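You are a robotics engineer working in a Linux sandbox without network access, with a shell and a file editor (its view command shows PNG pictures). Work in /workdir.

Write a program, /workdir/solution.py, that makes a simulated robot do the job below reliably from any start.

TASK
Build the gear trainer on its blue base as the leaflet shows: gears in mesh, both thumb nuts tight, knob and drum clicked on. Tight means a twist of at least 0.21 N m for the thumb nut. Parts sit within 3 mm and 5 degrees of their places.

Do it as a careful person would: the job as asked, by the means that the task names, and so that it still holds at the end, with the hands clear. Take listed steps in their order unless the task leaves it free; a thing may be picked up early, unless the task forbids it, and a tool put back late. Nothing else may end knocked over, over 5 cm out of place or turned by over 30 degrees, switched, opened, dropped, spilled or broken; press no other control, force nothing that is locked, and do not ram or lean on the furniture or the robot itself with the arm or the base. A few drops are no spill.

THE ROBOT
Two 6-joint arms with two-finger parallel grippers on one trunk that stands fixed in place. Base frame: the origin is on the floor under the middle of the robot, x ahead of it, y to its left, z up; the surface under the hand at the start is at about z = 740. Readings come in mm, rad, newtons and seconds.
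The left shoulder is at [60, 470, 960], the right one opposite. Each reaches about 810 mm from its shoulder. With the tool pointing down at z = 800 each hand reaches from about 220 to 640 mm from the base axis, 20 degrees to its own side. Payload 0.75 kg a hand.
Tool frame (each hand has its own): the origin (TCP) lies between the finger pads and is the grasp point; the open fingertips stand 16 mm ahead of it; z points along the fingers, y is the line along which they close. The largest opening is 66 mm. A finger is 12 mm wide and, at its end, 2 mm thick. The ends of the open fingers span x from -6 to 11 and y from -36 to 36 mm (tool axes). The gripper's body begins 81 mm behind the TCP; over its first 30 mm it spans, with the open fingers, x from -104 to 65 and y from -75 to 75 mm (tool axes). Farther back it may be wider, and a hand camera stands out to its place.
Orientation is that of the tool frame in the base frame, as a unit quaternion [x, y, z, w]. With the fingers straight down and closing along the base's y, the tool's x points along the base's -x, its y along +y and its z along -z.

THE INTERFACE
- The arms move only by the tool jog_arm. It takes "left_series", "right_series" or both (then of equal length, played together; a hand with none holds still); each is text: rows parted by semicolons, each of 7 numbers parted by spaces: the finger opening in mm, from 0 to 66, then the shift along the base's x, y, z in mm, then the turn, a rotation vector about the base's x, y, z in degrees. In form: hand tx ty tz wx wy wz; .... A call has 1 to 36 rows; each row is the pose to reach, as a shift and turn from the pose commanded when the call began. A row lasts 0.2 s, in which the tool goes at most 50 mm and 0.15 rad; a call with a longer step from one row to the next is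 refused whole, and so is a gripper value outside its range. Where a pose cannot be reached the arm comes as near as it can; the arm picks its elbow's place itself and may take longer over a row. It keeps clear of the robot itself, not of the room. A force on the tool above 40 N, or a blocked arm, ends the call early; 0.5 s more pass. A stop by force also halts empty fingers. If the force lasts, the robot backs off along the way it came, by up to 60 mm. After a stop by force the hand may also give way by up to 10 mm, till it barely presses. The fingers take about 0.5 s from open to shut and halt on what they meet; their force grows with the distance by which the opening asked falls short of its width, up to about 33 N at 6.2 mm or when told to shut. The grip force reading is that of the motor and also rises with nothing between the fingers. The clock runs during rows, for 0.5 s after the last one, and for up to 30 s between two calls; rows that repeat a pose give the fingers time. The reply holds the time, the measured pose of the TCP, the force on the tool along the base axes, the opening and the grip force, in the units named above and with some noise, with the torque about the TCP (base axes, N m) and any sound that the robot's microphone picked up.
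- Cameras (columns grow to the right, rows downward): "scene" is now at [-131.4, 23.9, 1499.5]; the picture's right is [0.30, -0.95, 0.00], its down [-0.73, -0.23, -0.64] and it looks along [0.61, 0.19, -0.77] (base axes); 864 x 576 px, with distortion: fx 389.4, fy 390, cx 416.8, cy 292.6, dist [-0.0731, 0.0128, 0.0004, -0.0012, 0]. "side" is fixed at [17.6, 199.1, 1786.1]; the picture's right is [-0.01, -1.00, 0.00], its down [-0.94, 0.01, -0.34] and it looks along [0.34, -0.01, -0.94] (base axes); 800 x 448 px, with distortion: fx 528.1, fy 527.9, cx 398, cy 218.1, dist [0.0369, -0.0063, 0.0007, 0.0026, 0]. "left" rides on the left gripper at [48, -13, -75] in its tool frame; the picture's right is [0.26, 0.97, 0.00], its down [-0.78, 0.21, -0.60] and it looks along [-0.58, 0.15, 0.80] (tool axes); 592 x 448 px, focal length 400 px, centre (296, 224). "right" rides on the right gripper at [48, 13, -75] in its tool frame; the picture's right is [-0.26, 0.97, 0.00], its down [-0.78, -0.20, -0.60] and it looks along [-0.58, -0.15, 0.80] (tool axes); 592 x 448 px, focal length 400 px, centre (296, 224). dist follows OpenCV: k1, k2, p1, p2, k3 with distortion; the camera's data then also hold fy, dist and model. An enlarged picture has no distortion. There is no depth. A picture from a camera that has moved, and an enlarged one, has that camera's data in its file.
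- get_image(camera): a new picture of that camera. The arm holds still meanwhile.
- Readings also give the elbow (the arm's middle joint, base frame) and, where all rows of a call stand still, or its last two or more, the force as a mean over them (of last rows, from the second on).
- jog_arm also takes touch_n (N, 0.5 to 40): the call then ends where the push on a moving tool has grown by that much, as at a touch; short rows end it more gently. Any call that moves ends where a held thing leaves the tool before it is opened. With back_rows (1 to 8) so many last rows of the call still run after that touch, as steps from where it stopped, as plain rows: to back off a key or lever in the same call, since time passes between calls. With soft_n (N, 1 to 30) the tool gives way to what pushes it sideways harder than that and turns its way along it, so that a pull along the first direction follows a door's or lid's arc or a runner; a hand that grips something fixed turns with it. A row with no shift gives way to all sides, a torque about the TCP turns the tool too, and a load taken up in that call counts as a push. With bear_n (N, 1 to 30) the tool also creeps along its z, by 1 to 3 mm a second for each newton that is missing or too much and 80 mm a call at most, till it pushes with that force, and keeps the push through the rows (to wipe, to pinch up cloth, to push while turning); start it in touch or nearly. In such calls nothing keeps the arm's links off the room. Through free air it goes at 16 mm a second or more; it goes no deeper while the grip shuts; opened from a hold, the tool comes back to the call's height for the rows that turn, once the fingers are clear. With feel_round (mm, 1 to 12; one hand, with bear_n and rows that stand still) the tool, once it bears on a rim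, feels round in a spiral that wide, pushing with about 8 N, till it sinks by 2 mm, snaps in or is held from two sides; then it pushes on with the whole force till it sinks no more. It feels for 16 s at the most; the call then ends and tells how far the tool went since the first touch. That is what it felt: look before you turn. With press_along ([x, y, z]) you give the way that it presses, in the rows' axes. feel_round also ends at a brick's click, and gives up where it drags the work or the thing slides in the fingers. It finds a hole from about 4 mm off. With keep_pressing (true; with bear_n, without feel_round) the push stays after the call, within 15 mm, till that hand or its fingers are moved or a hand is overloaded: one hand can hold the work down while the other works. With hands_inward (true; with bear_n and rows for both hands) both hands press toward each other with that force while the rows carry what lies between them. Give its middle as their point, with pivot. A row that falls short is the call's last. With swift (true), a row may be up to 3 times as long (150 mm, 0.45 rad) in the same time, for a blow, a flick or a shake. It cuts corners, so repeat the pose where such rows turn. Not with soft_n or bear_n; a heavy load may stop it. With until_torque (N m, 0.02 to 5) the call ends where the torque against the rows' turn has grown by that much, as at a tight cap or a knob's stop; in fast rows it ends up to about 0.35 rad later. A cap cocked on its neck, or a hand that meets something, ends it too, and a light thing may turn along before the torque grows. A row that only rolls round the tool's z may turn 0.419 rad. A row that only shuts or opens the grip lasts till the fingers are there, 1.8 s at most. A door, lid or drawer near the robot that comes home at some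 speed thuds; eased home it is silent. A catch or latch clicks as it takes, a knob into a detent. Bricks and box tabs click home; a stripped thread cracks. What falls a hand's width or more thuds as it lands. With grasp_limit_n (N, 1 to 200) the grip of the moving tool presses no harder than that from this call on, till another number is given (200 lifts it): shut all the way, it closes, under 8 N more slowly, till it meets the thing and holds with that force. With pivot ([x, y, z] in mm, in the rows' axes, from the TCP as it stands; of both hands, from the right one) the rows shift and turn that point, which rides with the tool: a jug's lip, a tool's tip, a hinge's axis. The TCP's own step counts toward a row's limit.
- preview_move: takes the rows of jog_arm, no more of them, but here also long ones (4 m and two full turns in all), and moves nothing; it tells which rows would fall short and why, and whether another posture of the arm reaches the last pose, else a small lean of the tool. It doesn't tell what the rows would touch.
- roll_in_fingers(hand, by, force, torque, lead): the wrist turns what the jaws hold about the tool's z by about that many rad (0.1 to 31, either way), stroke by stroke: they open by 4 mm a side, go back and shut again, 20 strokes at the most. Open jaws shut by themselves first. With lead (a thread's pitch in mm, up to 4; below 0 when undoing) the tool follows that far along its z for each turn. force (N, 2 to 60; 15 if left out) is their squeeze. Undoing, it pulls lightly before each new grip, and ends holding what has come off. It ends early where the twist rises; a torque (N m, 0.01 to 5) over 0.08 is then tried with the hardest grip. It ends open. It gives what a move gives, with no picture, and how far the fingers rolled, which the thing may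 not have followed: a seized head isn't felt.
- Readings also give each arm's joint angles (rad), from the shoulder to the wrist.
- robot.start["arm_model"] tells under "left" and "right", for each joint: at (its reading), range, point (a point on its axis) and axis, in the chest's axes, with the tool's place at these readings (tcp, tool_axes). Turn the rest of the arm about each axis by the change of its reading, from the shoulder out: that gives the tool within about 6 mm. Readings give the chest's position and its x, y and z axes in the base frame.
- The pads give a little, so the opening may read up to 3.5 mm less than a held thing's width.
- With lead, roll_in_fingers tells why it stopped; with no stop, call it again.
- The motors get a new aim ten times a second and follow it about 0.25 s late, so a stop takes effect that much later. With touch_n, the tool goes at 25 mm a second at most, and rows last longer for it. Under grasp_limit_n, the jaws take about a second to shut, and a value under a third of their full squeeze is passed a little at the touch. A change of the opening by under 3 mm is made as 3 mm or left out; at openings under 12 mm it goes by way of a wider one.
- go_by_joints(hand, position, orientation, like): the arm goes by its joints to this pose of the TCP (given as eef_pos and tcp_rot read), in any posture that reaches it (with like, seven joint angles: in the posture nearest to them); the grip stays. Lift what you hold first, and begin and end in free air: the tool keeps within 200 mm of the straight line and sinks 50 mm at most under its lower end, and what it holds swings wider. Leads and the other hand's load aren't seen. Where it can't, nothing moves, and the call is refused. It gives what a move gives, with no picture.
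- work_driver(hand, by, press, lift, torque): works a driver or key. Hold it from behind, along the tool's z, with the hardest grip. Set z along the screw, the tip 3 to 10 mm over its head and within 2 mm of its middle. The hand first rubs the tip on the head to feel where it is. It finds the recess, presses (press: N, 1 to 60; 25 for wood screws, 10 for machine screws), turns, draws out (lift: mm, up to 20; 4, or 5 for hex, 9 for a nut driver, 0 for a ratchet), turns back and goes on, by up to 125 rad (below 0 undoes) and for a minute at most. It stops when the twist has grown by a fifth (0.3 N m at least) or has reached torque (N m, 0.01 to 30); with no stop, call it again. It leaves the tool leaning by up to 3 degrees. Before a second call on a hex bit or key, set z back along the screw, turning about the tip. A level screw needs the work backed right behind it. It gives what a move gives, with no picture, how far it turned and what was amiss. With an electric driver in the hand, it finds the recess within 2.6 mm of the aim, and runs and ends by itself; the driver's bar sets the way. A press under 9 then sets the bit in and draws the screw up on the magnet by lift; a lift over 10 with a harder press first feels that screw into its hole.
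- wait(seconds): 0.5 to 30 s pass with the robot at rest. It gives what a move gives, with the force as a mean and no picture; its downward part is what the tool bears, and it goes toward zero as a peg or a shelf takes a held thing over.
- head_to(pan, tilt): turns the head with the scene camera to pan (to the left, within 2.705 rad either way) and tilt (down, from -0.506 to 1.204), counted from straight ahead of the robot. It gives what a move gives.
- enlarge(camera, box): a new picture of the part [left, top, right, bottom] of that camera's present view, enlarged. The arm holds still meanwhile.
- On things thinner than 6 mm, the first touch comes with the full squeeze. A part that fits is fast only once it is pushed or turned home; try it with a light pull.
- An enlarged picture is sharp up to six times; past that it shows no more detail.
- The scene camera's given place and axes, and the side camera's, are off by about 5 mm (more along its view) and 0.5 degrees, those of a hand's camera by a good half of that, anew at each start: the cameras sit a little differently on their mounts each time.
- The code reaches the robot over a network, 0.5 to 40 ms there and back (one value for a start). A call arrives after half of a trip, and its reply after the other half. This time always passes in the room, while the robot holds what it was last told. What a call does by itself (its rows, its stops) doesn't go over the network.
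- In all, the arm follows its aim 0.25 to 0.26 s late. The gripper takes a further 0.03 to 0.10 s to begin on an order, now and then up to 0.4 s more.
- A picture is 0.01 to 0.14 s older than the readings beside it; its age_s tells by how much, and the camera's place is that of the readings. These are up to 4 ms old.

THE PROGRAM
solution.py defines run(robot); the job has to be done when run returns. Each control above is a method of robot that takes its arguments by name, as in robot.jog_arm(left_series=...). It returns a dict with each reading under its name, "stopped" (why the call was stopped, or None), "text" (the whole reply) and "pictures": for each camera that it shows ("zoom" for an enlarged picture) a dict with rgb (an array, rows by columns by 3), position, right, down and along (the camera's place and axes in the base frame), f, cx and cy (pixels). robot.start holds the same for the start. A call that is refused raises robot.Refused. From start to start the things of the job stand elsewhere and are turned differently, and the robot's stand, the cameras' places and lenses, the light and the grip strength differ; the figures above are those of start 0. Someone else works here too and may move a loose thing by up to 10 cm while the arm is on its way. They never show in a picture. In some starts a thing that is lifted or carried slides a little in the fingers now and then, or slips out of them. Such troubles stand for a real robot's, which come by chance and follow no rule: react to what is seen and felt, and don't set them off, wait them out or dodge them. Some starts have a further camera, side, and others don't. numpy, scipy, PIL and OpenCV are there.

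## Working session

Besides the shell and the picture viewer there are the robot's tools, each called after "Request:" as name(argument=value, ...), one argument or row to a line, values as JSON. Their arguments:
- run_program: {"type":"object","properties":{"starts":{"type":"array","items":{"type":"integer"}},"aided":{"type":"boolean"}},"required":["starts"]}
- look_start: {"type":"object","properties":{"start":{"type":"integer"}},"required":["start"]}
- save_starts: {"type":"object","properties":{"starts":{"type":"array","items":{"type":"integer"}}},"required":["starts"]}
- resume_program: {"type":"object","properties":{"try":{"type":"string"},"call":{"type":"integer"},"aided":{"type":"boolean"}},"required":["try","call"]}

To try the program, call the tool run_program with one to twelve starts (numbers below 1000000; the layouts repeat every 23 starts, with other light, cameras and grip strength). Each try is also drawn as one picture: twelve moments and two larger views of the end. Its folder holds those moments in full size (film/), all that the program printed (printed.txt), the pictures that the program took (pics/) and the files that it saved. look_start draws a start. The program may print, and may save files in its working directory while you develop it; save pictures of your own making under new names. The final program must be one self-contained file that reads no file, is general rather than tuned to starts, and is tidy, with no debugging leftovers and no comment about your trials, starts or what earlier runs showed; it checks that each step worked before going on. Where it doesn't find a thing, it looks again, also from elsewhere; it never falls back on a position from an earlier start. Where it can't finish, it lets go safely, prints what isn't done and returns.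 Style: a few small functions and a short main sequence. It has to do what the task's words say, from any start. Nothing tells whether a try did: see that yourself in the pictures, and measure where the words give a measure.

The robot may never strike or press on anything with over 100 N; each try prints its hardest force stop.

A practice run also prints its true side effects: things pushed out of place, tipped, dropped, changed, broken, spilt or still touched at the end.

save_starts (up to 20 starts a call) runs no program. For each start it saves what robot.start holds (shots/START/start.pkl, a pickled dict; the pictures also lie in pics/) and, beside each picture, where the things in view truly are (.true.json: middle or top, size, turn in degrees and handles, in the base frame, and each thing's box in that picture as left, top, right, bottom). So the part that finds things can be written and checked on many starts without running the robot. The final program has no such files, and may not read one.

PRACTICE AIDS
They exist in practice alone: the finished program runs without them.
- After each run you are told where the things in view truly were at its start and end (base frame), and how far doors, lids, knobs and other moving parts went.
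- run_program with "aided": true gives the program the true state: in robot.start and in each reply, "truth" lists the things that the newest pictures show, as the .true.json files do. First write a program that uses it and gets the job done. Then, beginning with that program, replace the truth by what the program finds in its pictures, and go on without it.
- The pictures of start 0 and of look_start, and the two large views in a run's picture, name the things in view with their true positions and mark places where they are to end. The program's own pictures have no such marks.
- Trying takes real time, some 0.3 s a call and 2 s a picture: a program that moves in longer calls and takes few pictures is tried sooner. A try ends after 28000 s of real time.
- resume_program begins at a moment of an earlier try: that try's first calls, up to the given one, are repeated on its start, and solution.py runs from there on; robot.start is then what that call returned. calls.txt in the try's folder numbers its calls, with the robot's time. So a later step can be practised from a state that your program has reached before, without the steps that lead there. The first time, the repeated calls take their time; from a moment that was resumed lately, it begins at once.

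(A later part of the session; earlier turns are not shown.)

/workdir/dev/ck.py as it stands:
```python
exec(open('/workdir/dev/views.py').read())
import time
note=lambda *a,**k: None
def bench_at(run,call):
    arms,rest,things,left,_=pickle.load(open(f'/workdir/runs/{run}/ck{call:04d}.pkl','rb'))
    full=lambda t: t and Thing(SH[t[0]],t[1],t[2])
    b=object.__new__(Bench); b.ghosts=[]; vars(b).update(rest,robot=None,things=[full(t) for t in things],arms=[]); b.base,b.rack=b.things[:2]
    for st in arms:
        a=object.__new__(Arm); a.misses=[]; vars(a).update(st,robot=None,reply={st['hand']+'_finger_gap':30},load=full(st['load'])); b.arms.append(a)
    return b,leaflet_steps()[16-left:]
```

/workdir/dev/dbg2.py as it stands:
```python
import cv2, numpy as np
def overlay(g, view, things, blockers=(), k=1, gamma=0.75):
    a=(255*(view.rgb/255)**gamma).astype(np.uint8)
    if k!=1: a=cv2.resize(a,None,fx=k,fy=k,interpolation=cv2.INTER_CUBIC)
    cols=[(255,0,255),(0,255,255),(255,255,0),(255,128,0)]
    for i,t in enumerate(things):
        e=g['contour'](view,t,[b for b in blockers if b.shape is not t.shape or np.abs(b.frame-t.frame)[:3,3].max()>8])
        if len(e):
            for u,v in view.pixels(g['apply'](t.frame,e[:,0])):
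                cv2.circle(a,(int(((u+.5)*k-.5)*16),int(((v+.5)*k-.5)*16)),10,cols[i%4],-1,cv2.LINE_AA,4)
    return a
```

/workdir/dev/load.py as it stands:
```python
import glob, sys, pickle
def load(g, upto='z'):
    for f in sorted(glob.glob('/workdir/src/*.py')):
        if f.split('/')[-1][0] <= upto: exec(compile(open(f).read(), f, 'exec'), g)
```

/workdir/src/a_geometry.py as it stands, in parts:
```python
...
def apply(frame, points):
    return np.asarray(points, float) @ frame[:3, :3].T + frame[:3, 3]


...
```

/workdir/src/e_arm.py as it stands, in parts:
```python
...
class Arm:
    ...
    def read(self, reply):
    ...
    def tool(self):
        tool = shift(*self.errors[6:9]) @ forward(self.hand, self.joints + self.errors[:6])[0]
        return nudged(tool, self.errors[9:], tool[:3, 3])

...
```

```bash
cd /workdir; sed -n 28,240p runs/046_start49/log.txt | cut -c1-210 | grep -v "sight left base\|sight right base"
```

```text
  c36 t83 move right free miss [ 0.9 -0.  -5.2 -0.1 -0.5 -0.2] q [ -0.9  -1.1 -16.9  -0.1  25.   -4.2] hd [-1  1 -1  1  1 -1] F [-5.8  1.1 -3.8] gap 65.90 
  c38 t90 move left free miss [-0.4 -1.6 -0.2 -0.4 -0.1  0.2] q [-1.4  2.6 -5.9 -4.1  8.8 -3.4] hd [ 1  1  1  1 -1 -1] F [ 2.9 -2.1  2.8] gap 43.90 
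c39 t90 sight left bush span 20 rough 0.70 score 0.66 n 91 tilt 0.23 off [ 0.5 -1.   0.1 -0.  -0.  -0. ] [ov013 n39]
c39 t90 sight left bush span 20 rough 0.49 score 0.33 n 144 tilt 179.76 off [ 4.1 -2.1  0.2 -0.  -0.   0. ] [ov014 n39]
  c40 t94 move left free miss [0.1 0.7 0.4 0.1 0.1 0.2] q [ 1.1 -0.2  1.8  0.3 -3.7 -3.1] hd [-1  1  1 -1 -1 -1] F [ 2.9 -2.5  4. ] gap 43.90 
c41 t94 sight left bush span 6.50 rough 0.71 score 0.66 n 93 tilt 0.22 off [-0.2  0.4 -0.1 -0.   0.  -0. ] [ov015 n41]
c41 t94 sight left bush span 6.50 rough 0.38 score 0.25 n 138 tilt 179.76 off [ 2.3 -0.4  0.5 -0.  -0.   0.5] [ov016 n41]
  c42 t95 move left free miss [-0.5  1.  -0.9  0.2  0.2  0.2] q [ 0.4 -1.6  0.2  2.1 -3.2 -4.7] hd [-1  1  1 -1 -1 -1] F [ 1.9 -1.2  3.8] gap 43.90 
  c43 t96 move left free miss [-0.7  1.2 -1.2  0.3  0.3 -0.2] q [ 0.8 -2.5  1.1  1.2 -5.   4.1] hd [-1  1  1  1 -1 -1] F [-3.1  3.   3.3] gap 43.90 
  c44 t98 move left free miss [-0.4  0.2 -0.3  0.1  0.2 -0.3] q [ 0.1 -2.1  3.4 -0.3 -5.3  6. ] hd [ 1 -1  1  1 -1  1] F [ 4.3 -1.8 -5. ] gap 43.90 
c45 t99 gripped bush gap 24.50 force 32.50 in tool [ 4.5  0.  26.6] planned [ 5.   0.  26.8]
c45 t99 turn 0.05 clash 0.00
  c46 t103 move left free miss [ 0.1 -1.  -0.2 -0.3 -0.2 -0.1] q [-0.4  1.7 -4.4 -2.1  9.2  2.7] hd [ 1  1  1  1 -1 -1] F [ 1.6 -1.3  3.7] gap 24.50 
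c47 t103 load left bush first 0.72 score 0.72 off (tool) [ 0.1  0.   0.   0.  -0.  -0. ] [ov018 n47]
  c48 t105 move left free miss [-1.5  0.9 -1.4  0.3  0.3 -0.1] q [-0.4 -1.  -2.4 -1.1 -4.2  1.6] hd [ 1  1  1  1 -1 -1] F [-1.7  1.9  3.7] gap 24.50 
c49 t105 load left bush first 0.78 score 0.78 off (tool) [ 0.1  0.   0.   0.  -0.  -0.1] [ov020 n49]
  c50 t106 move left free miss [-1.6  1.2 -2.3  0.5  0.6  0. ] q [ -0.1  -6.3   5.   -1.7 -11.9   0.5] hd [ 1  1  1  1 -1 -1] F [-11.5  12.8   3.9] gap 24.50 
  c51 t108 move left free miss [ 0.3 -0.  -0.9  0.1  0.   0. ] q [-0.  -3.6  3.9  1.3 -1.8 -0.8] hd [ 1 -1  1  1 -1 -1] F [ 6.5 -5.4 -6.6] gap 24.50 
  c52 t109 move left [0. 0. 0.] miss [ 0.7 -0.5  2.7 -0.1 -0.2  0. ] q [-0.   3.3  3.1  1.  -3.4 -0.8] hd [ 1  1  1  1 -1 -1] F [-2.2  1.1  7.9] gap 24.50 
c52 t109 sink aim 4.50 at [ 0.8 -0.6  7.2 -0.1 -0.2  0. ] F [-2.2  1.1  7.9]
  c53 t114 move left [0. 0. 0.] miss [ 0.3 -0.9  2.8 -0.1 -0.2 -0.7] q [-0.8  3.5  2.9  0.5 -3.4 12.1] hd [ 1  1 -1 -1 -1  1] F [-5.1  4.5  8.6] gap 24.50 
  c54 t115 move left [0. 0. 0.] miss [ 0.9 -1.2  2.7 -0.3 -0.3 -0.2] q [-0.5  4.1  1.1  0.5  2.1  3.4] hd [ 1  1  1 -1 -1  1] F [ 6.9 -6.6  9.4] gap 24.50 
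c54 t115 sink aim 4.50 at [ 1.1 -1.4  7.2 -0.3 -0.3 -0.2] F [ 6.9 -6.6  9.4]
  c55 t120 move left [0. 0. 0.] miss [ 0.9 -0.9  1.2 -0.1 -0.2 -0.2] q [-0.2 -1.   6.1  0.8 -2.2  3.5] hd [ 1 -1  1 -1 -1  1] F [ 13.8 -14.2  -5.3] gap 24.50 
  c56 t121 move left [0. 0. 0.] miss [ 0.9 -0.9  1.4 -0.1 -0.2 -0.2] q [-0.2 -0.6  6.2  0.8 -2.6  3.5] hd [ 1 -1  1 -1 -1  1] F [ 13.  -14.3  -5.3] gap 24.50 
c56 t121 sink aim 4.50 at [ 1.  -1.   5.9 -0.1 -0.2 -0.2] F [ 13.  -14.3  -5.3]
  c57 t122 move left [0. 0. 0.] miss [ 0.8 -0.5  3.4  0.  -0.2 -0.2] q [-0.5  3.7  4.9  2.9 -6.4  2.2] hd [ 1  1  1 -1 -1  1] F [-8.   8.4  6.1] gap 24.50 
c57 t122 sink aim -3 at [ 0.9 -0.5  0.4  0.  -0.2 -0.2] F [-8.   8.4  6.1]
  c58 t124 move left [0. 0. 0.] miss [-0. -0. -0. -0.  0.  0.] q [ 0.  0.  0. -0. -0.  0.] hd [ 1  1  1 -1 -1  1] F [-3.3  4.1  2.9] gap 24.50 
  c60 t127 move left free miss [ 1.5 -0.7  2.4 -0.2 -0.3  0.2] q [ 0.4  1.6  5.   2.4 -1.1 -3.7] hd [ 1 -1 -1 -1  1  1] F [-0.1  0.  -6.6] gap 34.20 
c61 t127 sight left bush span 12.77 rough 0.75 score 0.80 n 92 tilt 0.18 off [ 0.3  0.1  0.2  0.   0.2 -0. ] [ov022 n61]
c61 t127 sight left bush span 12.77 rough 0.37 score 0.41 n 138 tilt 179.79 off [0.5 0.  8.5 0.  0.2 0. ] [ov023 n61]
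c61 t127 DONE bush 0.34 0.20 0.17
c61 t127 CHECKPOINT 1 cpu 18.64
c61 t127 LEG bush 48.00 [272.5 300.  750.9] tilt 0.17 left 0.10 last lean 4.98 slack 18
  c63 t136 move left free miss [ 1.6 -0.8  1.4 -0.3 -0.4  0.2] q [ 1.   5.2  0.5  0.8  4.2 -1.2] hd [-1 -1  1 -1 -1 -1] F [ 6.7 -5.7 -1.3] gap 44.30 
c64 t136 sight left bush span 20 rough 0.75 score 0.68 n 78 tilt 0.19 off [ 3.   0.5  0.1  0.  -0.  -0. ] [ov024 n64]
c64 t136 sight left bush span 20 rough 0.57 score 0.39 n 122 tilt 179.80 off [ 4.5 -0.   0.1  0.  -0.  -0. ] [ov025 n64]
  c65 t139 move left free miss [ 0.5  0.1  0.   0.2 -0.1 -0.3] q [-1.1 -1.5  2.4  5.8 -2.6 -1.5] hd [-1  1  1 -1 -1 -1] F [ 1.3 -0.2  4. ] gap 44.30 
c66 t139 sight left bush span 7.52 rough 0.77 score 0.74 n 87 tilt 0.17 off [-0.2  0.2  0.  -0.  -0.  -0. ] [ov026 n66]
c66 t139 sight left bush span 7.53 rough 0.40 score 0.23 n 140 tilt 179.82 off [ 2.4 -1.6 -0.9  0.  -0.  -0.2] [ov027 n66]
  c67 t140 move left free miss [-0.1 -0.1 -0.9 -0.  -0.1  0.1] q [-0.9 -2.1 -1.4  1.4  5.  -4.3] hd [-1  1  1  1 -1 -1] F [ 2.5 -3.1  3.3] gap 44.30 
  c68 t142 move left free miss [-0.8  0.4  0.1  0.  -0.1  0.1] q [-1.5  2.7 -4.4  1.9  3.3 -5.6] hd [-1  1  1  1 -1 -1] F [ 2.  -1.8  4.3] gap 44.30 
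c69 t143 gripped bush gap 24.80 force 32.50 in tool [ 0.9  0.2 26.9] planned [ 1.8 -0.  26.8]
c69 t143 turn 0.34 clash 0.00
  c71 t150 move left free miss [ 0.2  0.   0.9  0.1  0.2 -0.1] q [ 0.6 -1.8  6.4 -0.9 -7.3  2.1] hd [ 1  1  1 -1 -1 -1] F [ 2.  -1.5  4.3] gap 24.80 
c72 t150 load left bush first 0.53 score 0.65 off (tool) [-0.1  0.  -0.9  0.1 -0.4  0. ] [ov029 n72]
  c73 t152 move left free miss [-0.  -0.7 -0.5 -0.2  0.1 -0.1] q [ 0.2 -1.7  1.5 -3.4  1.4  3.7] hd [ 1  1  1 -1 -1  1] F [ 2.3 -1.8  2.6] gap 24.80 
c74 t152 load left bush first 0.76 score 0.76 off (tool) [0.  0.  0.  0.  0.  0.1] [ov031 n74]
  c75 t153 move left free miss [-1.2 -0.   0.2 -0.2  0.1 -0.1] q [-0.3  4.8 -8.7 -3.5  5.1  2.6] hd [ 1  1  1 -1 -1  1] F [ 1.2 -0.9  3.2] gap 24.80 
  c76 t154 move left free miss [-1.7  0.6 -1.7  0.2  0.4  0. ] q [-0.5 -2.7 -1.3 -2.6 -3.7  0.4] hd [ 1  1 -1 -1  1  1] F [-12.9  11.    1.6] gap 24.80 
  c77 t155 move left free miss [ 0.4 -0.4  0.4  0.2 -0.2 -0. ] q [-1.7 -1.6  4.5  4.7 -2.6 -3.1] hd [ 1 -1 -1 -1 -1  1] F [ 5.5 -6.1 -5.9] gap 24.80 
  c78 t157 move left [0. 0. 0.] miss [ 0.5 -0.1  3.2 -0.1 -0.2 -0. ] q [-0.1  6.4 -1.   1.7 -1.8 -0.6] hd [-1  1  1  1 -1 -1] F [ 5.2 -4.9  9.6] gap 24.80 
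c78 t157 sink aim 4.50 at [ 0.6 -0.2  7.7 -0.1 -0.2 -0. ] F [ 5.2 -4.9  9.6]
  c79 t161 move left [0. 0. 0.] miss [-0.2  0.4 -0.4  0.  -0.  -0.1] q [ 0.2  1.  -3.5  0.4  2.4  1.8] hd [-1  1 -1  1 -1  1] F [-12.9  11.4   1.3] gap 24.80 
  c80 t162 move left [0. 0. 0.] miss [ 0.3  0.3 -0.2  0.2  0.1 -0. ] q [ 0.2 -2.9  4.8  1.5 -4.6 -0.2] hd [ 1 -1 -1  1 -1  1] F [ 0.6 -0.2 -6.7] gap 24.80 
c80 t162 sink aim 4.50 at [ 0.3  0.3  4.3  0.2  0.1 -0. ] F [ 0.6 -0.2 -6.7]
  c81 t164 move left [0. 0. 0.] miss [ 0.8 -0.   3.5  0.1 -0.2 -0. ] q [-0.1  4.5  3.5  2.9 -7.  -1.1] hd [ 1  1  1  1 -1  1] F [ 5.1 -4.  10. ] gap 24.80 
c81 t164 sink aim -3 at [ 0.8 -0.   0.5  0.1 -0.2 -0. ] F [ 5.1 -4.  10. ]
  c82 t165 move left [0. 0. 0.] miss [-0.1 -0.   0.1 -0.  -0.  -0. ] q [-0.1  0.5 -0.6 -0.   0.1 -0.1] hd [ 1  1  1  1 -1  1] F [-6.3  6.3  4.2] gap 24.80 
  c84 t168 move left free miss [-0.9  0.8 -0.6  0.3  0.1 -0. ] q [-0.9 -0.2 -2.2  2.2 -2.8 -1.2] hd [ 1 -1 -1  1  1  1] F [ 1.8 -1.4 -6.5] gap 34.60 
c85 t168 sight left bush span 12.76 rough 0.79 score 0.77 n 88 tilt 0.19 off [ 0.4 -0.1  0.4  0.1  0.2 -0. ] [ov033 n85]
c85 t168 sight left bush span 12.76 rough 0.47 score 0.42 n 136 tilt 179.72 off [ 0.5 -0.1  9.  -0.   0.3 -0. ] [ov034 n85]
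c85 t168 DONE bush 0.39 0.39 0.19
c85 t168 CHECKPOINT 2 cpu 22.70
c85 t168 LEG bush -48.00 [619.2 255.4 750.9] tilt 0.18 left 0.59 last lean -15.16 slack 18
  c86 t176 move left free miss [-0.1  0.9 -0.6 -0.1  0.1 -0.2] q [ 2.6 -0.3 -1.2 -4.6 -0.1  7.6] hd [-1  1 -1  1 -1  1] F [-13.3   4.2   2.1] gap 43.60 
c87 t176 sight left bush span 20 rough 0.69 score 0.74 n 97 tilt 0.19 off [ 0.7 -1.4  0.1 -0.  -0.  -0. ] [ov035 n87]
c87 t176 sight left bush span 20 rough 0.46 score 0.30 n 141 tilt 179.81 off [ 4.7 -2.6  0.1 -0.  -0.   0. ] [ov036 n87]
  c88 t179 move left free miss [ 0.6 -0.6  1.1 -0.1 -0.1  0.2] q [-0.8  0.2  3.   0.7 -1.2 -4.4] hd [ 1  1  1 -1 -1 -1] F [ 2.1 -0.4  3.3] gap 43.60 
c89 t179 sight left bush span 5 rough 0.73 score 0.74 n 100 tilt 0.19 off [-0.1  0.   0.1 -0.  -0.  -0. ] [ov037 n89]
c89 t179 sight left bush span 5 rough 0.31 score 0.18 n 143 tilt 179.81 off [ 2.3 -0.6  0.3 -0.  -0.   0.3] [ov038 n89]
  c90 t181 move left free miss [ 0.1  0.3  1.5 -0.1 -0.3  0.2] q [ 0.2  6.8 -9.3  1.2  8.5 -3.3] hd [-1  1  1 -1 -1 -1] F [ 3.5 -1.5  2.8] gap 43.60 
  c91 t182 move left free miss [-0.3  0.8 -0.7  0.2  0.2  0.1] q [ 0.  -2.   2.4  4.3 -5.  -3.9] hd [-1  1 -1 -1 -1 -1] F [-12.3   5.7   3.9] gap 43.60 
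c92 t184 gripped bush gap 24.50 force 33.00 in tool [ 7.4 -0.7 26.4] planned [ 8.3  0.  26.9]
c92 t184 turn 0.25 clash 0.00
  c94 t190 move left free miss [-0.3 -0.1  0.6  0.1  0.1  0.1] q [-0.3 -0.1  2.8 -0.1 -4.8 -1.9] hd [ 1  1  1  1 -1 -1] F [ 2.2 -1.9  3.4] gap 24.50 
c95 t190 load left bush first 0.48 score 0.63 off (tool) [ 0.6  0.  -1.9  0.2 -0.5 -0.3] [ov040 n95]
  c96 t192 move left free miss [ 1.  -0.4  0.1 -0.3 -0.3  0.1] q [ 0.7  1.  -2.8  0.5  8.4 -0.3] hd [ 1  1 -1 -1 -1  1] F [-5.7  6.6  2.3] gap 24.50 
c97 t192 load left bush first 0.74 score 0.74 off (tool) [ 0.   0.  -0.   0.  -0.  -0.1] [ov042 n97]
  c98 t193 move left free miss [-0.1  0.3 -0.9  0.1 -0.   0. ] q [-0.3 -0.6 -1.7  2.1  1.6 -1.3] hd [ 1  1 -1 -1 -1  1] F [-9.4 11.6  1.2] gap 24.50 
  c99 t194 move left [0. 0. 0.] miss [-0.4  0.2 -0.4  0.3  0.1  0.1] q [-1.  -2.7  5.   2.9 -7.6 -3.4] hd [ 1  1 -1  1 -1  1] F [-9.  12.7  3. ] gap 24.50 
c99 t194 sink aim 4.50 at [-0.4  0.4  4.1  0.3  0.1  0.1] F [-9.  12.7  3. ]
  c100 t196 move left [0. 0. 0.] miss [ 0.3 -0.5  4.8  0.  -0.1  0. ] q [-1.   6.9  3.4  3.5 -9.2 -3.1] hd [-1  1  1  1 -1 -1] F [ 0.4  0.3 12.3] gap 24.50 
c100 t196 sink aim -3 at [ 0.4 -0.4  1.8  0.  -0.1  0. ] F [ 0.4  0.3 12.3]
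  c101 t197 move left [0. 0. 0.] miss [ 0.   0.1 -0.  -0.   0.   0. ] q [ 0.1  0.3 -0.6 -0.   0.3  0.1] hd [-1  1  1  1 -1 -1] F [ 0.4 -0.6  8. ] gap 24.50 
  c103 t201 move left free miss [-0.8  0.5 -0.4  0.2  0.2  0. ] q [-0.5 -0.4  0.2  0.3 -4.4 -1.1] hd [-1 -1 -1  1  1 -1] F [-0.4 -0.2 -6.3] gap 34.60 
c104 t201 sight left bush span 12.80 rough 0.67 score 0.80 n 96 tilt 0.19 off [-0.1  0.   0.3 -0.2 -0.1  0. ] [ov044 n104]
c104 t201 sight left bush span 12.80 rough 0.40 score 0.36 n 142 tilt 179.80 off [ 0.1 -0.1  8.7  0.1  0.2  0. ] [ov045 n104]
c104 t201 DONE bush 0.11 0.33 0.19
c104 t201 CHECKPOINT 3 cpu 26.90
c104 t201 LEG white gear 0 [577.7 111.7 769.5] tilt 0.14 left 1.36 last lean -14.89 slack 18
  c105 t207 move left free miss [-0.7  1.3 -1.7  0.3  0.3 -0.2] q [ 1.1 -2.7  1.2  1.1 -6.1  4.1] hd [-1  1 -1 -1  1  1] F [-16.7  12.1  -0.4] gap 30.20 
c106 t207 sight left white gear span 20 rough 0.09 score 0.13 n 221 tilt 0.14 off [ 0.9  4.6 -0.   0.  -0.  -1.5] [ov046 n106]
c106 t207 sight left white gear span 37.84 rough 0.11 score 0.21 n 192 tilt 16.81 off [  6.2  25.2  -9.2 -16.   -5.1  -2. ] [ov047 n106]
c106 t207 TROUBLE the white gear isn't where it was
c106 t207 CHECKPOINT 3 cpu 35.50
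  c107 t217 move left free miss [ 1.3 -2.8  1.5 -0.3 -0.2  0.1] q [-1.5 -5.7 16.  -0.7 -4.  -3. ] hd [ 1 -1  1 -1  1  1] F [ 14.2 -15.   -2.2] gap 65.90 
c108 t217 sight left white gear span 12.77 rough 0.06 score 0.08 n 259 tilt 0.45 off [-0.1 -0.1 -2.4  0.1 -0.4  2.5] [ov049 n108]
c108 t217 sight left white gear span 37.76 rough 0.17 score 0.20 n 263 tilt 21.45 off [ -6.8   2.2 -13.1 -19.1  -9.8   4.6] [ov050 n108]
  c110 t228 move left free miss [-0.5 -0.1  1.   0.2 -0.3 -0. ] q [-1.9  6.5 -1.6  2.7  1.6 -1.3] hd [-1 -1  1 -1  1 -1] F [7.7 1.7 1.9] gap 65.90 
c116 t228 LEG white gear 0 [603.3 136.9 769.9] tilt 123.57 left 21.11 [331.5 181.3 743.5] lean -34.09 slack 18
  c118 t268 move left free miss [ 1.3 -0.9 -0.5 -0.3  0.1 -0.2] q [ 3.  -2.8  4.6 -7.7  5.9  8.7] hd [ 1  1  1 -1 -1  1] F [ 2.  -1.6  3.2] gap 29.90 
c119 t268 sight left white gear span 20 rough 0.15 score 0.41 n 222 tilt 124.34 off [ 2.1 -0.3 -0.2 -0.1 -1.2 -0.4] [ov051 n119]
  c120 t271 move left free miss [-0.5  0.   0.4 -0.  -0.3 -0. ] q [ -1.5   3.8  -8.1   9.1   5.2 -10.2] hd [-1  1  1 -1 -1  1] F [ 1.7 -3.4  3.2] gap 29.90 
c121 t271 sight left white gear span 5.97 rough 0.23 score 0.53 n 178 tilt 122.72 off [ 0.   0.1 -0.6  0.2  2.4  0.5] [ov052 n121]
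  c122 t273 move left free miss [-0.5  0.9 -1.6  0.1  0.  -0. ] q [ 0.2 -0.3 -5.4  4.1  3.2 -4. ] hd [-1  1 -1  1 -1 -1] F [-12.2  10.8   2.7] gap 29.90 
  c123 t275 move left free miss [-1.   0.6 -0.6  0.3  0.1 -0. ] q [-1.4  0.3 -2.4  3.1 -3.6 -0.3] hd [-1  1 -1  1 -1 -1] F [-12.9   9.8   4.2] gap 29.90 
c124 t276 gripped white gear gap 11.20 force 32.80 in tool [-58.   -0.9   7. ] planned [-57.4  -0.    6.9]
c124 t276 turn 4.07 clash 0.00
  c127 t289 move left free miss [ 1.  -0.  -1.7  0.  -0.  -0.2] q [ 1.2 -4.  -0.2  4.6  4.8 -1.4] hd [ 1  1 -1 -1 -1  1] F [-3.1  6.3  3.5] gap 11.20 
c128 t289 load left white gear first 0.40 score 0.43 off (tool) [-0.  -0.  -0.   0.   0.  -0.4] [ov054 n128]
  c129 t291 move left free miss [-0.2  1.1 -0.2  0.1 -0.1  0. ] q [ 0.1  0.3 -3.9  1.7 -0.  -2.8] hd [ 1  1 -1 -1 -1  1] F [-3.3  7.4  3.2] gap 11.20 
c130 t291 load left white gear first 0.43 score 0.43 off (tool) [-0.   0.  -0.   0.   0.   0.2] [ov056 n130]
  c131 t293 move left free miss [-0.4 -0.1  1.  -0.4  0.  -0. ] q [-0.4  6.1 -4.5 -1.2  4.2 -2.1] hd [ 1  1 -1 -1 -1  1] F [-2.   7.1  3.3] gap 11.20 
  c132 t295 move left [0. 0. 0.] miss [-0.2 -0.   3.  -0.1 -0.1 -0.3] q [-1.6 10.5 -8.2  3.9  1.8  0.8] hd [ 1  1 -1 -1 -1  1] F [-5.   9.3  9.6] gap 11.20 
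  c133 t296 move left [0. 0. 0.] miss [ 0.1 -0.2 -0.1  0.2 -0.1  0.1] q [-0.2 -3.8  4.8 -0.5 -5.6  1.5] hd [ 1  1 -1 -1 -1  1] F [-2.3  6.4  3.2] gap 11.20 
  c135 t299 move left free miss [ 0.6 -1.7 -0.2 -0.3 -0.2  0.1] q [-0.3 -3.   6.8 -0.2 -0.5 -2.6] hd [ 1 -1  1  1  1 -1] F [  4.7 -10.   -6.8] gap 20.90 
c135 t299 LEG white gear 0 [343.7 193.5 767.4] tilt 36.00 left 0.88 last lean 26.00 slack 18
  c137 t309 move left free miss [-0.2  0.3  1.7 -0.7 -0.2  0.4] q [  4.4   9.3 -10.8 -11.3   8.1   6.7] hd [-1 -1  1  1 -1  1] F [ 6.8 -3.9 -4.2] gap 29.90 
c138 t309 sight left white gear span 20 rough 0.18 score 0.53 n 246 tilt 36.39 off [ 1.9 -0.7  0.1  2.6  2.9 -1.5] [ov057 n138]
  c139 t312 move left free miss [ 0.7 -0.5 -0.6  0.2  0.  -0.4] q [-1.8 -5.7  8.2  5.2 -5.4 -0.1] hd [ 1  1  1  1 -1 -1] F [ 2.4 -1.3  3.1] gap 29.90 
c140 t312 sight left white gear span 5.88 rough 0.26 score 0.46 n 237 tilt 36.46 off [ 0.1  0.3 -0.2 -0.1 -0.   0.2] [ov058 n140]
  c141 t314 move left free miss [-0.  -0.4  0.4  0.2  0.2 -0.1] q [-1.6 -1.6  4.7  3.3 -5.7 -5.3] hd [-1  1  1  1 -1 -1] F [ 2.3 -2.6  3.7] gap 29.90 
  c142 t315 move left free miss [ 0.6  0.8  0.3 -0.2 -0.3  0.2] q [ 2.8  3.7 -5.1 -2.3  6.3  3.4] hd [-1  1  1  1 -1 -1] F [ 1.8 -1.5  3.8] gap 29.90 
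c143 t317 gripped white gear gap 11.20 force 33.00 in tool [15.   0.3 69.7] planned [14.1 -0.  69. ]
c143 t317 turn 0.25 clash 0.00
  c145 t322 move left free miss [-3.1  0.4 -2.3  0.6  0.1 -0.1] q [-5.8 -0.5 -6.1  6.8 -3.6 -6.7] hd [ 1  1 -1 -1 -1 -1] F [-10.   11.9  -1.6] gap 11.20 
c146 t322 load left white gear first 0.46 score 0.48 off (tool) [-0.  -0.  -0.   0.   0.  -0.6] [ov060 n146]
  c147 t324 move left free miss [ 1.1  0.4  0.3 -0.  -0.1 -0.1] q [1.6 0.1 0.5 1.  1.6 3.7] hd [-1  1  1  1 -1 -1] F [ 1.1 -1.9  2.4] gap 11.20 
c148 t324 load left white gear first 0.49 score 0.49 off (tool) [-0.  -0.  -0.   0.  -0.   0.1] [ov062 n148]
  c149 t326 move left free miss [ 1.1  0.4  0.3 -0.1 -0.2  0. ] q [ 1.1  1.4 -1.9  2.6  4.3 -0.3] hd [ 1  1  1  1 -1  1] F [ 1.3 -1.7  2.3] gap 11.20 
  c150 t327 move left free miss [-0.1  0.8 -0.9  0.   0.1  0. ] q [ 1.2  0.4 -3.7 -1.3  2.   1. ] hd [1 1 1 1 1 1] F [-1.9  2.9  0.4] gap 11.20 
  c151 t328 move left free miss [-1.   1.1 -0.9  0.3  0.3  0.1] q [-0.  -0.2 -2.  -0.  -4.7 -2.4] hd [ 1  1 -1  1  1  1] F [-10.9  12.5  -0.2] gap 11.20 
  c152 t330 move left free miss [ 0.9 -1.5 -0.3 -0.3 -0.3 -0. ] q [-0.8 -1.6  0.9  0.7  8.3 -1.5] hd [ 1  1 -1  1 -1 -1] F [ 0.4 -0.7  1.2] gap 11.20 
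  c153 t331 move left free miss [ 0.1 -1.1  1.9 -0.2 -0.2  0.1] q [-1.7  2.6  1.4  1.4  0.8 -4.1] hd [-1 -1 -1  1  1 -1] F [ 6.9 -7.1 -7. ] gap 11.20 
  c154 t332 move left free miss [-0.6  0.6  0.   0.1  0.2  0. ] q [ 0.1  0.6 -0.6 -0.8 -4.1  0.1] hd [-1  1 -1  1  1 -1] F [-9.4  9.3  0. ] gap 11.20 
  c155 t333 move left [0. 0. 0.] miss [-0.  -0.3  1.7  0.   0.1  0. ] q [-0.1  0.6  5.3 -1.4 -7.1  0.3] hd [-1  1  1  1 -1 -1] F [ 0.6 -0.4  5.1] gap 11.20 
c155 t333 sink aim 11.50 at [-0.2 -0.3 13.2  0.   0.1  0. ] F [ 0.6 -0.4  5.1]
  c156 t336 move left [0. 0. 0.] miss [ 1.   0.1  2.7 -0.  -0.   0. ] q [ 1.3  2.1  5.8 -0.2 -7.3  1.5] hd [-1  1  1 -1 -1  1] F [ 0.5 -1.1  6.7] gap 10.80 
c156 t336 sink aim -3 at [ 1.   0.1 -0.3 -0.  -0.   0. ] F [ 0.5 -1.1  6.7]
  c157 t337 move left [0. 0. 0.] miss [-0.  -0.1  0.   0.  -0.  -0. ] q [-0.1 -0.3  0.5  0.  -0.3 -0.1] hd [-1  1  1 -1 -1  1] F [-5.7  4.8  3.8] gap 10.80 
  c159 t340 move left free miss [ 0.5  0.7  1.3  0.1 -0.1 -0. ] q [ 0.5  2.7 -0.7  2.7 -1.5  0.1] hd [-1 -1 -1  1  1 -1] F [ 1.9 -2.  -6.9] gap 20.90 
c160 t340 sight left white gear span 12.84 rough 0.33 score 0.57 n 204 tilt 0.22 off [ 0.3  0.   0.7 -0.1  0.2 -0.8] [ov064 n160]
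c160 t340 DONE white gear 0.23 0.72 0.21
c160 t340 CHECKPOINT 4 cpu 76.18
c160 t340 LEG red gear 48.00 [384.4 242.2 764.3] tilt 0.19 left 0.00 last lean 0.19 slack 18
  c161 t346 move left free miss [ 1.1 -0.5  1.5 -0.3 -0.6  0.1] q [-0.5  5.3 -2.9  2.4  8.4 -3.1] hd [-1 -1  1  1 -1 -1] F [ 8.7 -8.9 -2.4] gap 37.80 
c162 t346 sight left red gear span 20 rough 0.01 score 0.03 n 153 tilt 0.19 off [ 2.9 -1.1  0.   0.   0.  -0.1] [ov065 n162]
c162 t346 sight left red gear span 37.86 rough 0.09 score 0.16 n 169 tilt 2.38 off [ 17.6 -20.   15.3   2.4   0.3  -1.1] [ov066 n162]
c162 t346 TROUBLE the red gear isn't where it was
c162 t346 CHECKPOINT 4 cpu 82.16
c162 t346 LEG red gear 48.00 [436.6 205.5 761.1] tilt 104.63 left 18.94 last lean 44.17 slack 9
  c163 t360 move left free miss [-0.3 -0.8  0.5 -0.6  0.3  0.4] q [  2.5   0.8  -4.3 -11.9   1.7   0.6] hd [-1  1  1 -1 -1 -1] F [-0.4 -1.1  3.5] gap 28.80 
c164 t360 sight left red gear span 20 rough 0.39 score 0.65 n 129 tilt 103.77 off [-1.4  0.6 -0.3  0.  -0.9  0.5] [ov067 n164]
  c165 t363 move left free miss [ 0.1 -0.8 -0.3 -0.2 -0.1 -0.1] q [-1.1 -1.6  2.2 -1.1  1.   2.4] hd [ 1  1  1 -1 -1 -1] F [ 1.7 -1.3  3. ] gap 28.80 
c166 t363 sight left red gear span 5.77 rough 0.51 score 0.69 n 142 tilt 104.17 off [ 0.   0.  -0.3 -0.   0.4 -0.2] [ov068 n166]
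  c167 t365 move left free miss [-0.9  0.  -1.   0.3  0.2  0.1] q [-1.  -2.  -0.3  1.  -1.3 -4.1] hd [-1  1 -1 -1 -1 -1] F [-15.7   6.5   4.5] gap 28.80 
  c168 t366 move left free miss [-0.1  1.2 -0.8  0.2  0.2 -0. ] q [ 1.3 -3.5  3.7  2.8 -4.8 -1.7] hd [-1  1 -1 -1 -1 -1] F [-15.8   6.9   5.2] gap 28.80 
  c169 t368 move left free miss [ 0.7  0.6 -1.7 -0.  -0.2 -0. ] q [ 1.2 -3.   1.4  1.8  3.2  3. ] hd [ 1 -1  1  1 -1 -1] F [20.4 -7.9 -8.4] gap 28.80 
  c170 t369 move left free miss [ 0.6  0.4 -1.1 -0.1 -0.3  0. ] q [ 1.3  0.6 -3.6  0.6  6.6  4.5] hd [ 1 -1  1  1  1  1] F [17.  -6.4 -7.9] gap 28.80 
c171 t370 gripped red gear gap 18.70 force 33.10 in tool [42.  -0.8 29. ] planned [40.8  0.  29.5]
c171 t370 turn 8.03 clash 0.00
  c173 t380 move left free miss [-0.4  1.2 -1.5  0.6  0.2  0.8] q [ -1.5   6.2 -12.3  -5.6  16.   -1.8] hd [ 1  1 -1  1 -1 -1] F [-9.7  5.   4.8] gap 18.70 
c174 t380 load left red gear first 0.47 score 0.47 off (tool) [ 0.   0.   0.   0.   0.  -0.7] [ov070 n174]
  c175 t382 move left free miss [ 0.1  0.7 -0.9  0.2 -0.3 -0.1] q [ 1.  -0.5 -0.3  3.   1.7  5. ] hd [ 1  1 -1  1 -1 -1] F [-8.5  3.9  3.7] gap 18.70 
c176 t382 load left red gear first 0.49 score 0.49 off (tool) [ 0.  0.  0. -0.  0.  0.] [ov072 n176]
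  c177 t384 move left free miss [-0.2 -0.3  0.3 -0.1 -0.1 -0.1] q [-0.4 -0.2  0.3 -0.7 -1.8  3.2] hd [-1  1 -1  1  1 -1] F [-7.9  3.6  3.9] gap 18.70 
  c178 t385 move left [0. 0. 0.] miss [-0.3 -0.4  0.6 -0.1 -0.1 -0.1] q [-0.6  0.6  0.2 -0.  -1.5  2.2] hd [-1  1 -1  1  1 -1] F [-8.8  4.3  4.7] gap 18.70 
c178 t385 sink aim 11.50 at [-0.2 -0.5 12.1 -0.1 -0.1 -0.1] F [-8.8  4.3  4.7]
  c179 t387 move left [0. 0. 0.] miss [ 2.  -0.4 10.3 -1.3  0.7 -0.2] q [  6.   11.5   6.6   4.6 -24.7 -23.9] hd [-1  1 -1  1  1 -1] F [-14.9  12.4  17.1] gap 18.70 
c179 t387 sink aim -3 at [ 1.4 -1.5  7.6 -1.3  0.7 -0.2] F [-14.9  12.4  17.1]
  c180 t392 move left [0. 0. 0.] miss [-1.5 -1.9 -0.3  0.1  0.4 -0.6] q [ -3.7  -3.3   7.9  11.8  -4.4 -13.5] hd [ 1 -1  1  1 -1 -1] F [ 8.8 -3.3 -8.9] gap 18.70 
  c181 t393 move left [0. 0. 0.] miss [ 0.3 -3.   5.2 -0.6  0.2 -0.4] q [ -3.2   3.9   9.2   4.5 -10.4 -15.2] hd [-1  1  1  1 -1 -1] F [2.4 0.2 5.2] gap 18.70 
c181 t393 sink aim -3 at [ 0.  -3.5  2.2 -0.6  0.2 -0.4] F [2.4 0.2 5.2]
  c182 t398 move left [0. 0. 0.] miss [-0.2 -2.5  3.5 -0.5 -0.  -0.2] q [-3.6  3.2  3.3 -2.6 -5.9 -3.2] hd [ 1 -1  1  1 -1 -1] F [ 8.8 -3.5 -7.3] gap 18.70 
  c183 t400 move left [0. 0. 0.] miss [-0.1 -2.5  3.8 -0.4 -0.1 -0.1] q [-3.9  4.8  1.9 -4.  -4.1 -3.1] hd [-1  1  1 -1 -1 -1] F [ 0.8 -1.2  4.6] gap 18.70 
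c183 t400 sink aim -3 at [-0.1 -2.9  0.9 -0.4 -0.1 -0.1] F [ 0.8 -1.2  4.6]
  c184 t401 move left [0. 0. 0.] miss [ 0.1  0.   0.   0.   0.  -0. ] q [ 0.1 -0.2  0.4  0.2 -0.  -0.3] hd [-1  1  1 -1 -1 -1] F [ 2.9 -0.8  1.2] gap 18.70 
  c186 t404 move left free miss [ 3.2 -1.2  2.3 -0.4 -0.4  0.3] q [ 0.2 -0.9  7.  -9.2  0.   3.2] hd [-1 -1  1 -1 -1  1] F [10.2 -3.5 -8. ] gap 28.80 
c187 t404 sight left red gear span 12.83 rough -1.00 score 0.18 n 9 tilt 0.25 off [-0.2  0.   0.3 -0.  -0.2  0. ] [ov074 n187]
c187 t404 sight left red gear span 37.78 rough 0.51 score 0.33 n 45 tilt 2.70 off [-2.7 -0.1  1.9  0.8 -2.6 -0. ] [ov075 n187]
c187 t404 TROUBLE the red gear isn't in its place
c187 t404 CHECKPOINT 4 cpu 90.95
  c189 t414 move left free miss [-1.2 -1.4  3.6 -0.7 -0.  -0.6] q [-0.6  9.4 -4.1 -8.5  3.2 10.7] hd [ 1 -1  1 -1 -1  1] F [ 13.  -11.6  -0.7] gap 65.90 
c190 t414 sight left red gear span 12.77 rough 0.61 score 0.69 n 169 tilt 0.13 off [ 0.3  0.4  0.9 -0.1  0.  -1.5] [ov077 n190]
c190 t414 DONE red gear 0.50 0.92 0.12
c190 t414 CHECKPOINT 5 cpu 91.42
c190 t414 LEG green gear -48.00 [483.8 440.8 778.9] tilt 0.42 left 0.64 last lean -14.65 slack 18
  c191 t421 move left free miss [ 1.3  1.5 -0.9 -0.1  0.   0.6] q [ 3.8 -5.1  4.1  1.8 -0.3 -7.9] hd [-1  1  1 -1 -1  1] F [3.  0.2 4.4] gap 29.90 
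c192 t421 sight left green gear span 20 rough 0.56 score 0.75 n 174 tilt 0.42 off [ 2.1  0.3  0.1 -0.  -0.  -0. ] [ov078 n192]
  c193 t423 move left free miss [-0.1  0.5  0.4 -0.   0.2  0. ] q [ 1.6 -0.4  3.4 -2.8 -6.9  4.1] hd [-1  1  1 -1 -1  1] F [ 1.9 -0.3  4.6] gap 29.90 
c194 t423 sight left green gear span 5 rough 0.72 score 0.76 n 168 tilt 0.45 off [-0.3 -0.2 -0.1 -0.   0.  -0.1] [ov079 n194]
  c195 t425 move left free miss [-0.2 -0.1 -0.1 -0.1  0.1  0. ] q [ 0.4 -0.4  0.7 -2.7 -1.7  2.2] hd [ 1  1  1 -1 -1  1] F [1.2 0.1 4.7] gap 29.90 
```

View /workdir/runs/046_start49/film.png

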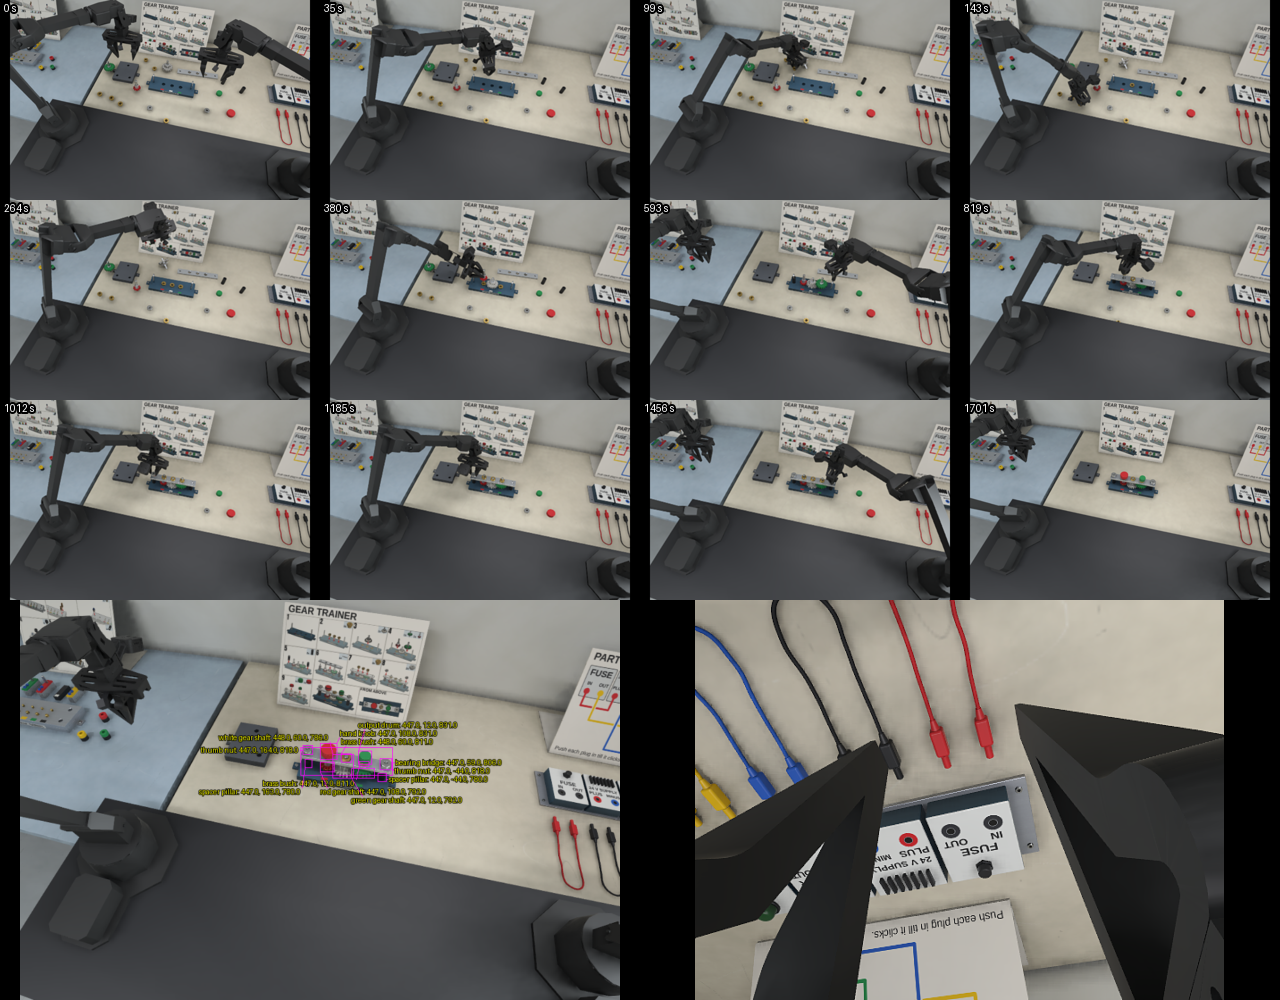

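```bash
cd /workdir; cat dev/ov.py; python dev/ov.py 046_start49 13 15 18 20 54 56 57 58 60; ls runs/046_start49/film | head -20
```

```text
import sys,cv2; sys.path.insert(0,'/workdir/dev'); from mont import mont
# ov.py RUN n n n ... -> /tmp/a.png
import glob
d=glob.glob(f'/workdir/runs/{sys.argv[1]}*')[0]; ns=sys.argv[2:]
mont([cv2.imread(f'{d}/ov{int(n):03d}.jpg')[...,::-1] for n in ns],'/tmp/a.png',min(3,len(ns)) if len(ns)!=4 else 2,1.0 if len(ns)<=4 else 0.8,ns)
00_0s.png
01_35s.png
02_99s.png
03_143s.png
04_264s.png
05_380s.png
06_593s.png
07_819s.png
08_1012s.png
09_1185s.png
10_1456s.png
11_1701s.png
```

View /tmp/a.png

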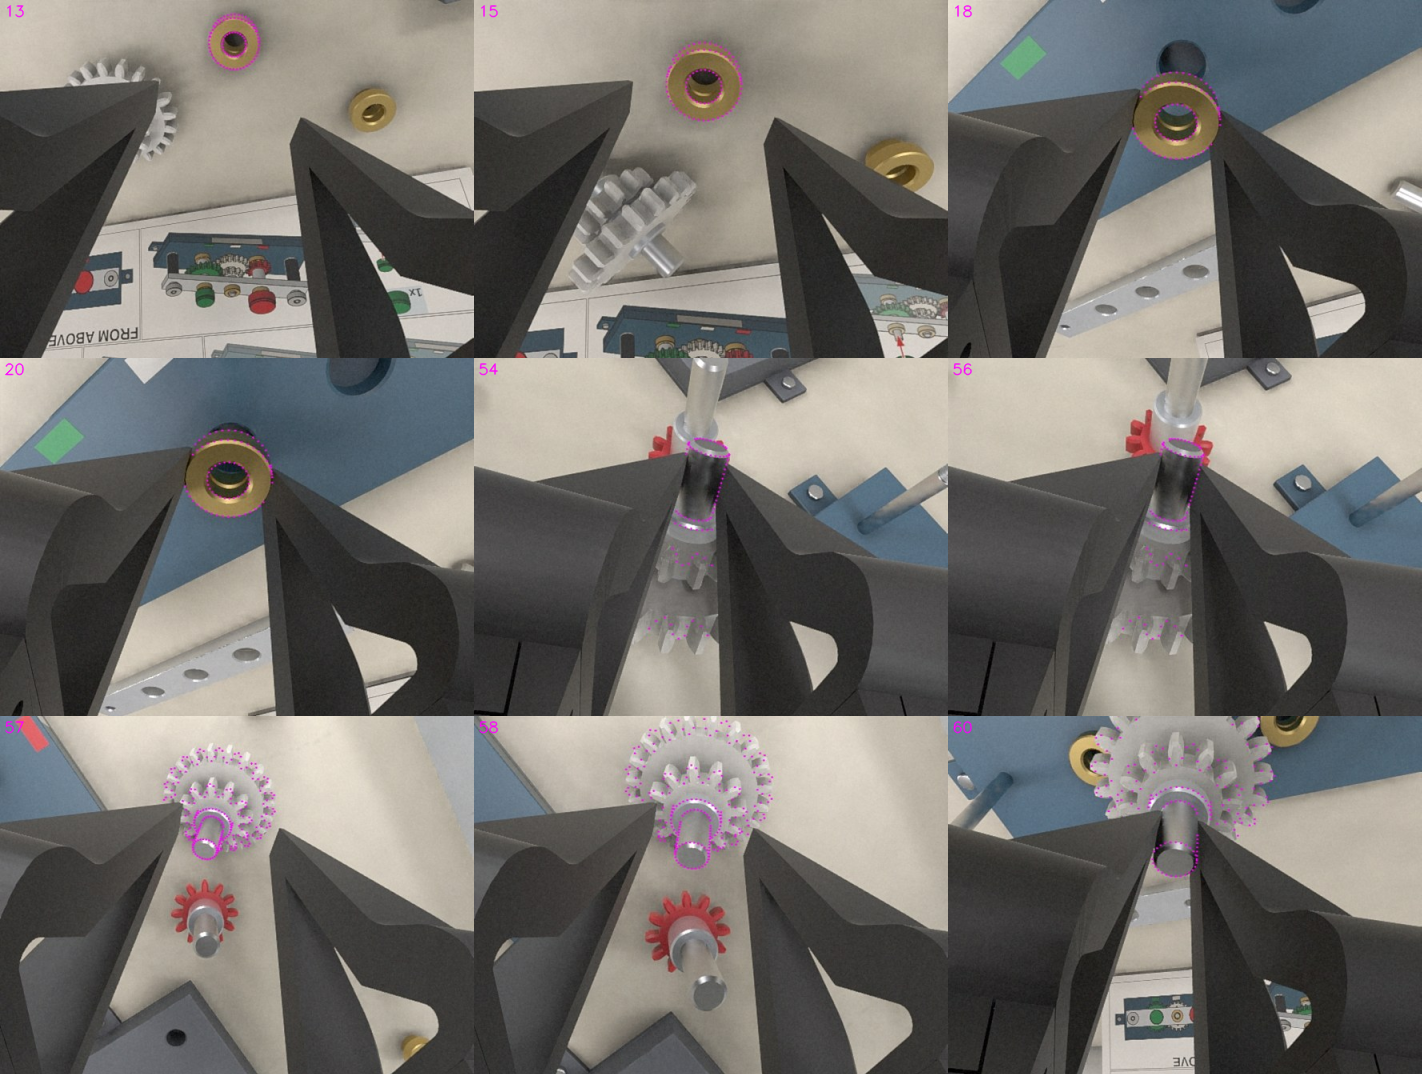

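```bash
cd /workdir; cat dev/views.py; cat > /tmp/p11.py <<'EOF'
exec(open('/workdir/dev/ck.py').read())
np.set_printoptions(precision=1,suppress=True,linewidth=200)
rows=[]
with open('/workdir/runs/046_start49/views.pkl','rb') as f:
    while True:
        try: rows.append(pickle.load(f))
        except EOFError: break
R={r[0]:r for r in rows}
for n,name in ((13,'white gear'),(15,'white gear'),(57,'red gear'),(58,'red gear')):
    r=R[n]; tool=[f for s,f in r[6] if s=='fingers'][0]; g=[f for s,f in r[6] if s==name][0]
    top=apply(g,(0,0,72 if name[0]=='w' else 85))
    print(n,'tool',tool[:3,3],'z',tool[:3,2].round(2).tolist(),'x',tool[:3,0].round(2).tolist(),'top',top,'in tool',apply(inv(tool),top))
EOF
python /tmp/p11.py
```

```text
import sys,glob,json; sys.path.insert(0,'/workdir/dev')
from load import *; load(globals())
from PIL import Image
from dbg2 import overlay; from mont import mont
np.set_printoptions(precision=2,suppress=True,linewidth=200)
SH={s.name:s for s in (*PARTS,BASE,RACK,LEAFLET)}
def recs(p):
    f=open(p,'rb')
    while True:
        try: yield pickle.load(f)
        except EOFError: return
def getview(run,ov):
    """view, thing, blockers of an overlay"""
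    r=[r for r in recs(f'/workdir/runs/{run}/views.pkl') if r[0]==ov][0]
    calls=[int(l.split()[0]) for l in open(f'/workdir/runs/{run}/calls.txt') if l.split()[-1] in('get_image','enlarge')]
    pngs=sorted((p for p in glob.glob(f'/workdir/runs/{run}/pics/*.png') if '/000_' not in p),key=lambda p:int(p.split('/')[-1].split('_')[0]))
    png=pngs[calls.index(r[1])]
    v=View(dict(rgb=np.array(Image.open(png).convert('RGB')),f=r[3],cx=r[4][0],cy=r[4][1]),r[2])
    import re
    gap=66
    for l in open(f'/workdir/runs/{run}/log.txt'):
        m=re.match(r'\s*c(\d+) .*gap (\S+)',l)
        if m and int(m[1])<=r[1]: gap=float(m[2])
    mk=lambda n,f: Thing(fingers_shape(gap) if n=='fingers' else SH[n],f)
    return v,mk(*r[5][0]),[mk(*b) for b in r[6]]
def crop(v,t,half=60,k=4,over=None):
    u,w=v.pixels(t.heart).astype(int); a=overlay(globals(),v,[t] if over else [],[],k)
    a=np.pad(a,((half*k,)*2,(half*k,)*2,(0,0))); return a[w*k:(w+2*half)*k,u*k:(u+2*half)*k]
13 tool [553.6 186.2 856.6] z [0.08, -0.05, -1.0] x [-0.86, 0.5, -0.1] top [577.8 111.7 812.1] in tool [-53.5 -52.5  50. ]
15 tool [561.6 183.8 789.6] z [0.08, -0.04, -1.0] x [-0.86, 0.49, -0.09] top [577.8 111.7 812.1] in tool [-51.6 -54.5 -18.1]
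57 tool [361.6 212.  871.1] z [-0.3, -0.32, -0.9] x [-0.63, -0.64, 0.44] top [384.6 242.3 825.5] in tool [-54.    5.4  24.1]
58 tool [366.4 208.5 826.7] z [-0.36, -0.26, -0.9] x [-0.65, -0.62, 0.44] top [384.6 242.3 825.5] in tool [-33.3  12.7 -14.1]
```

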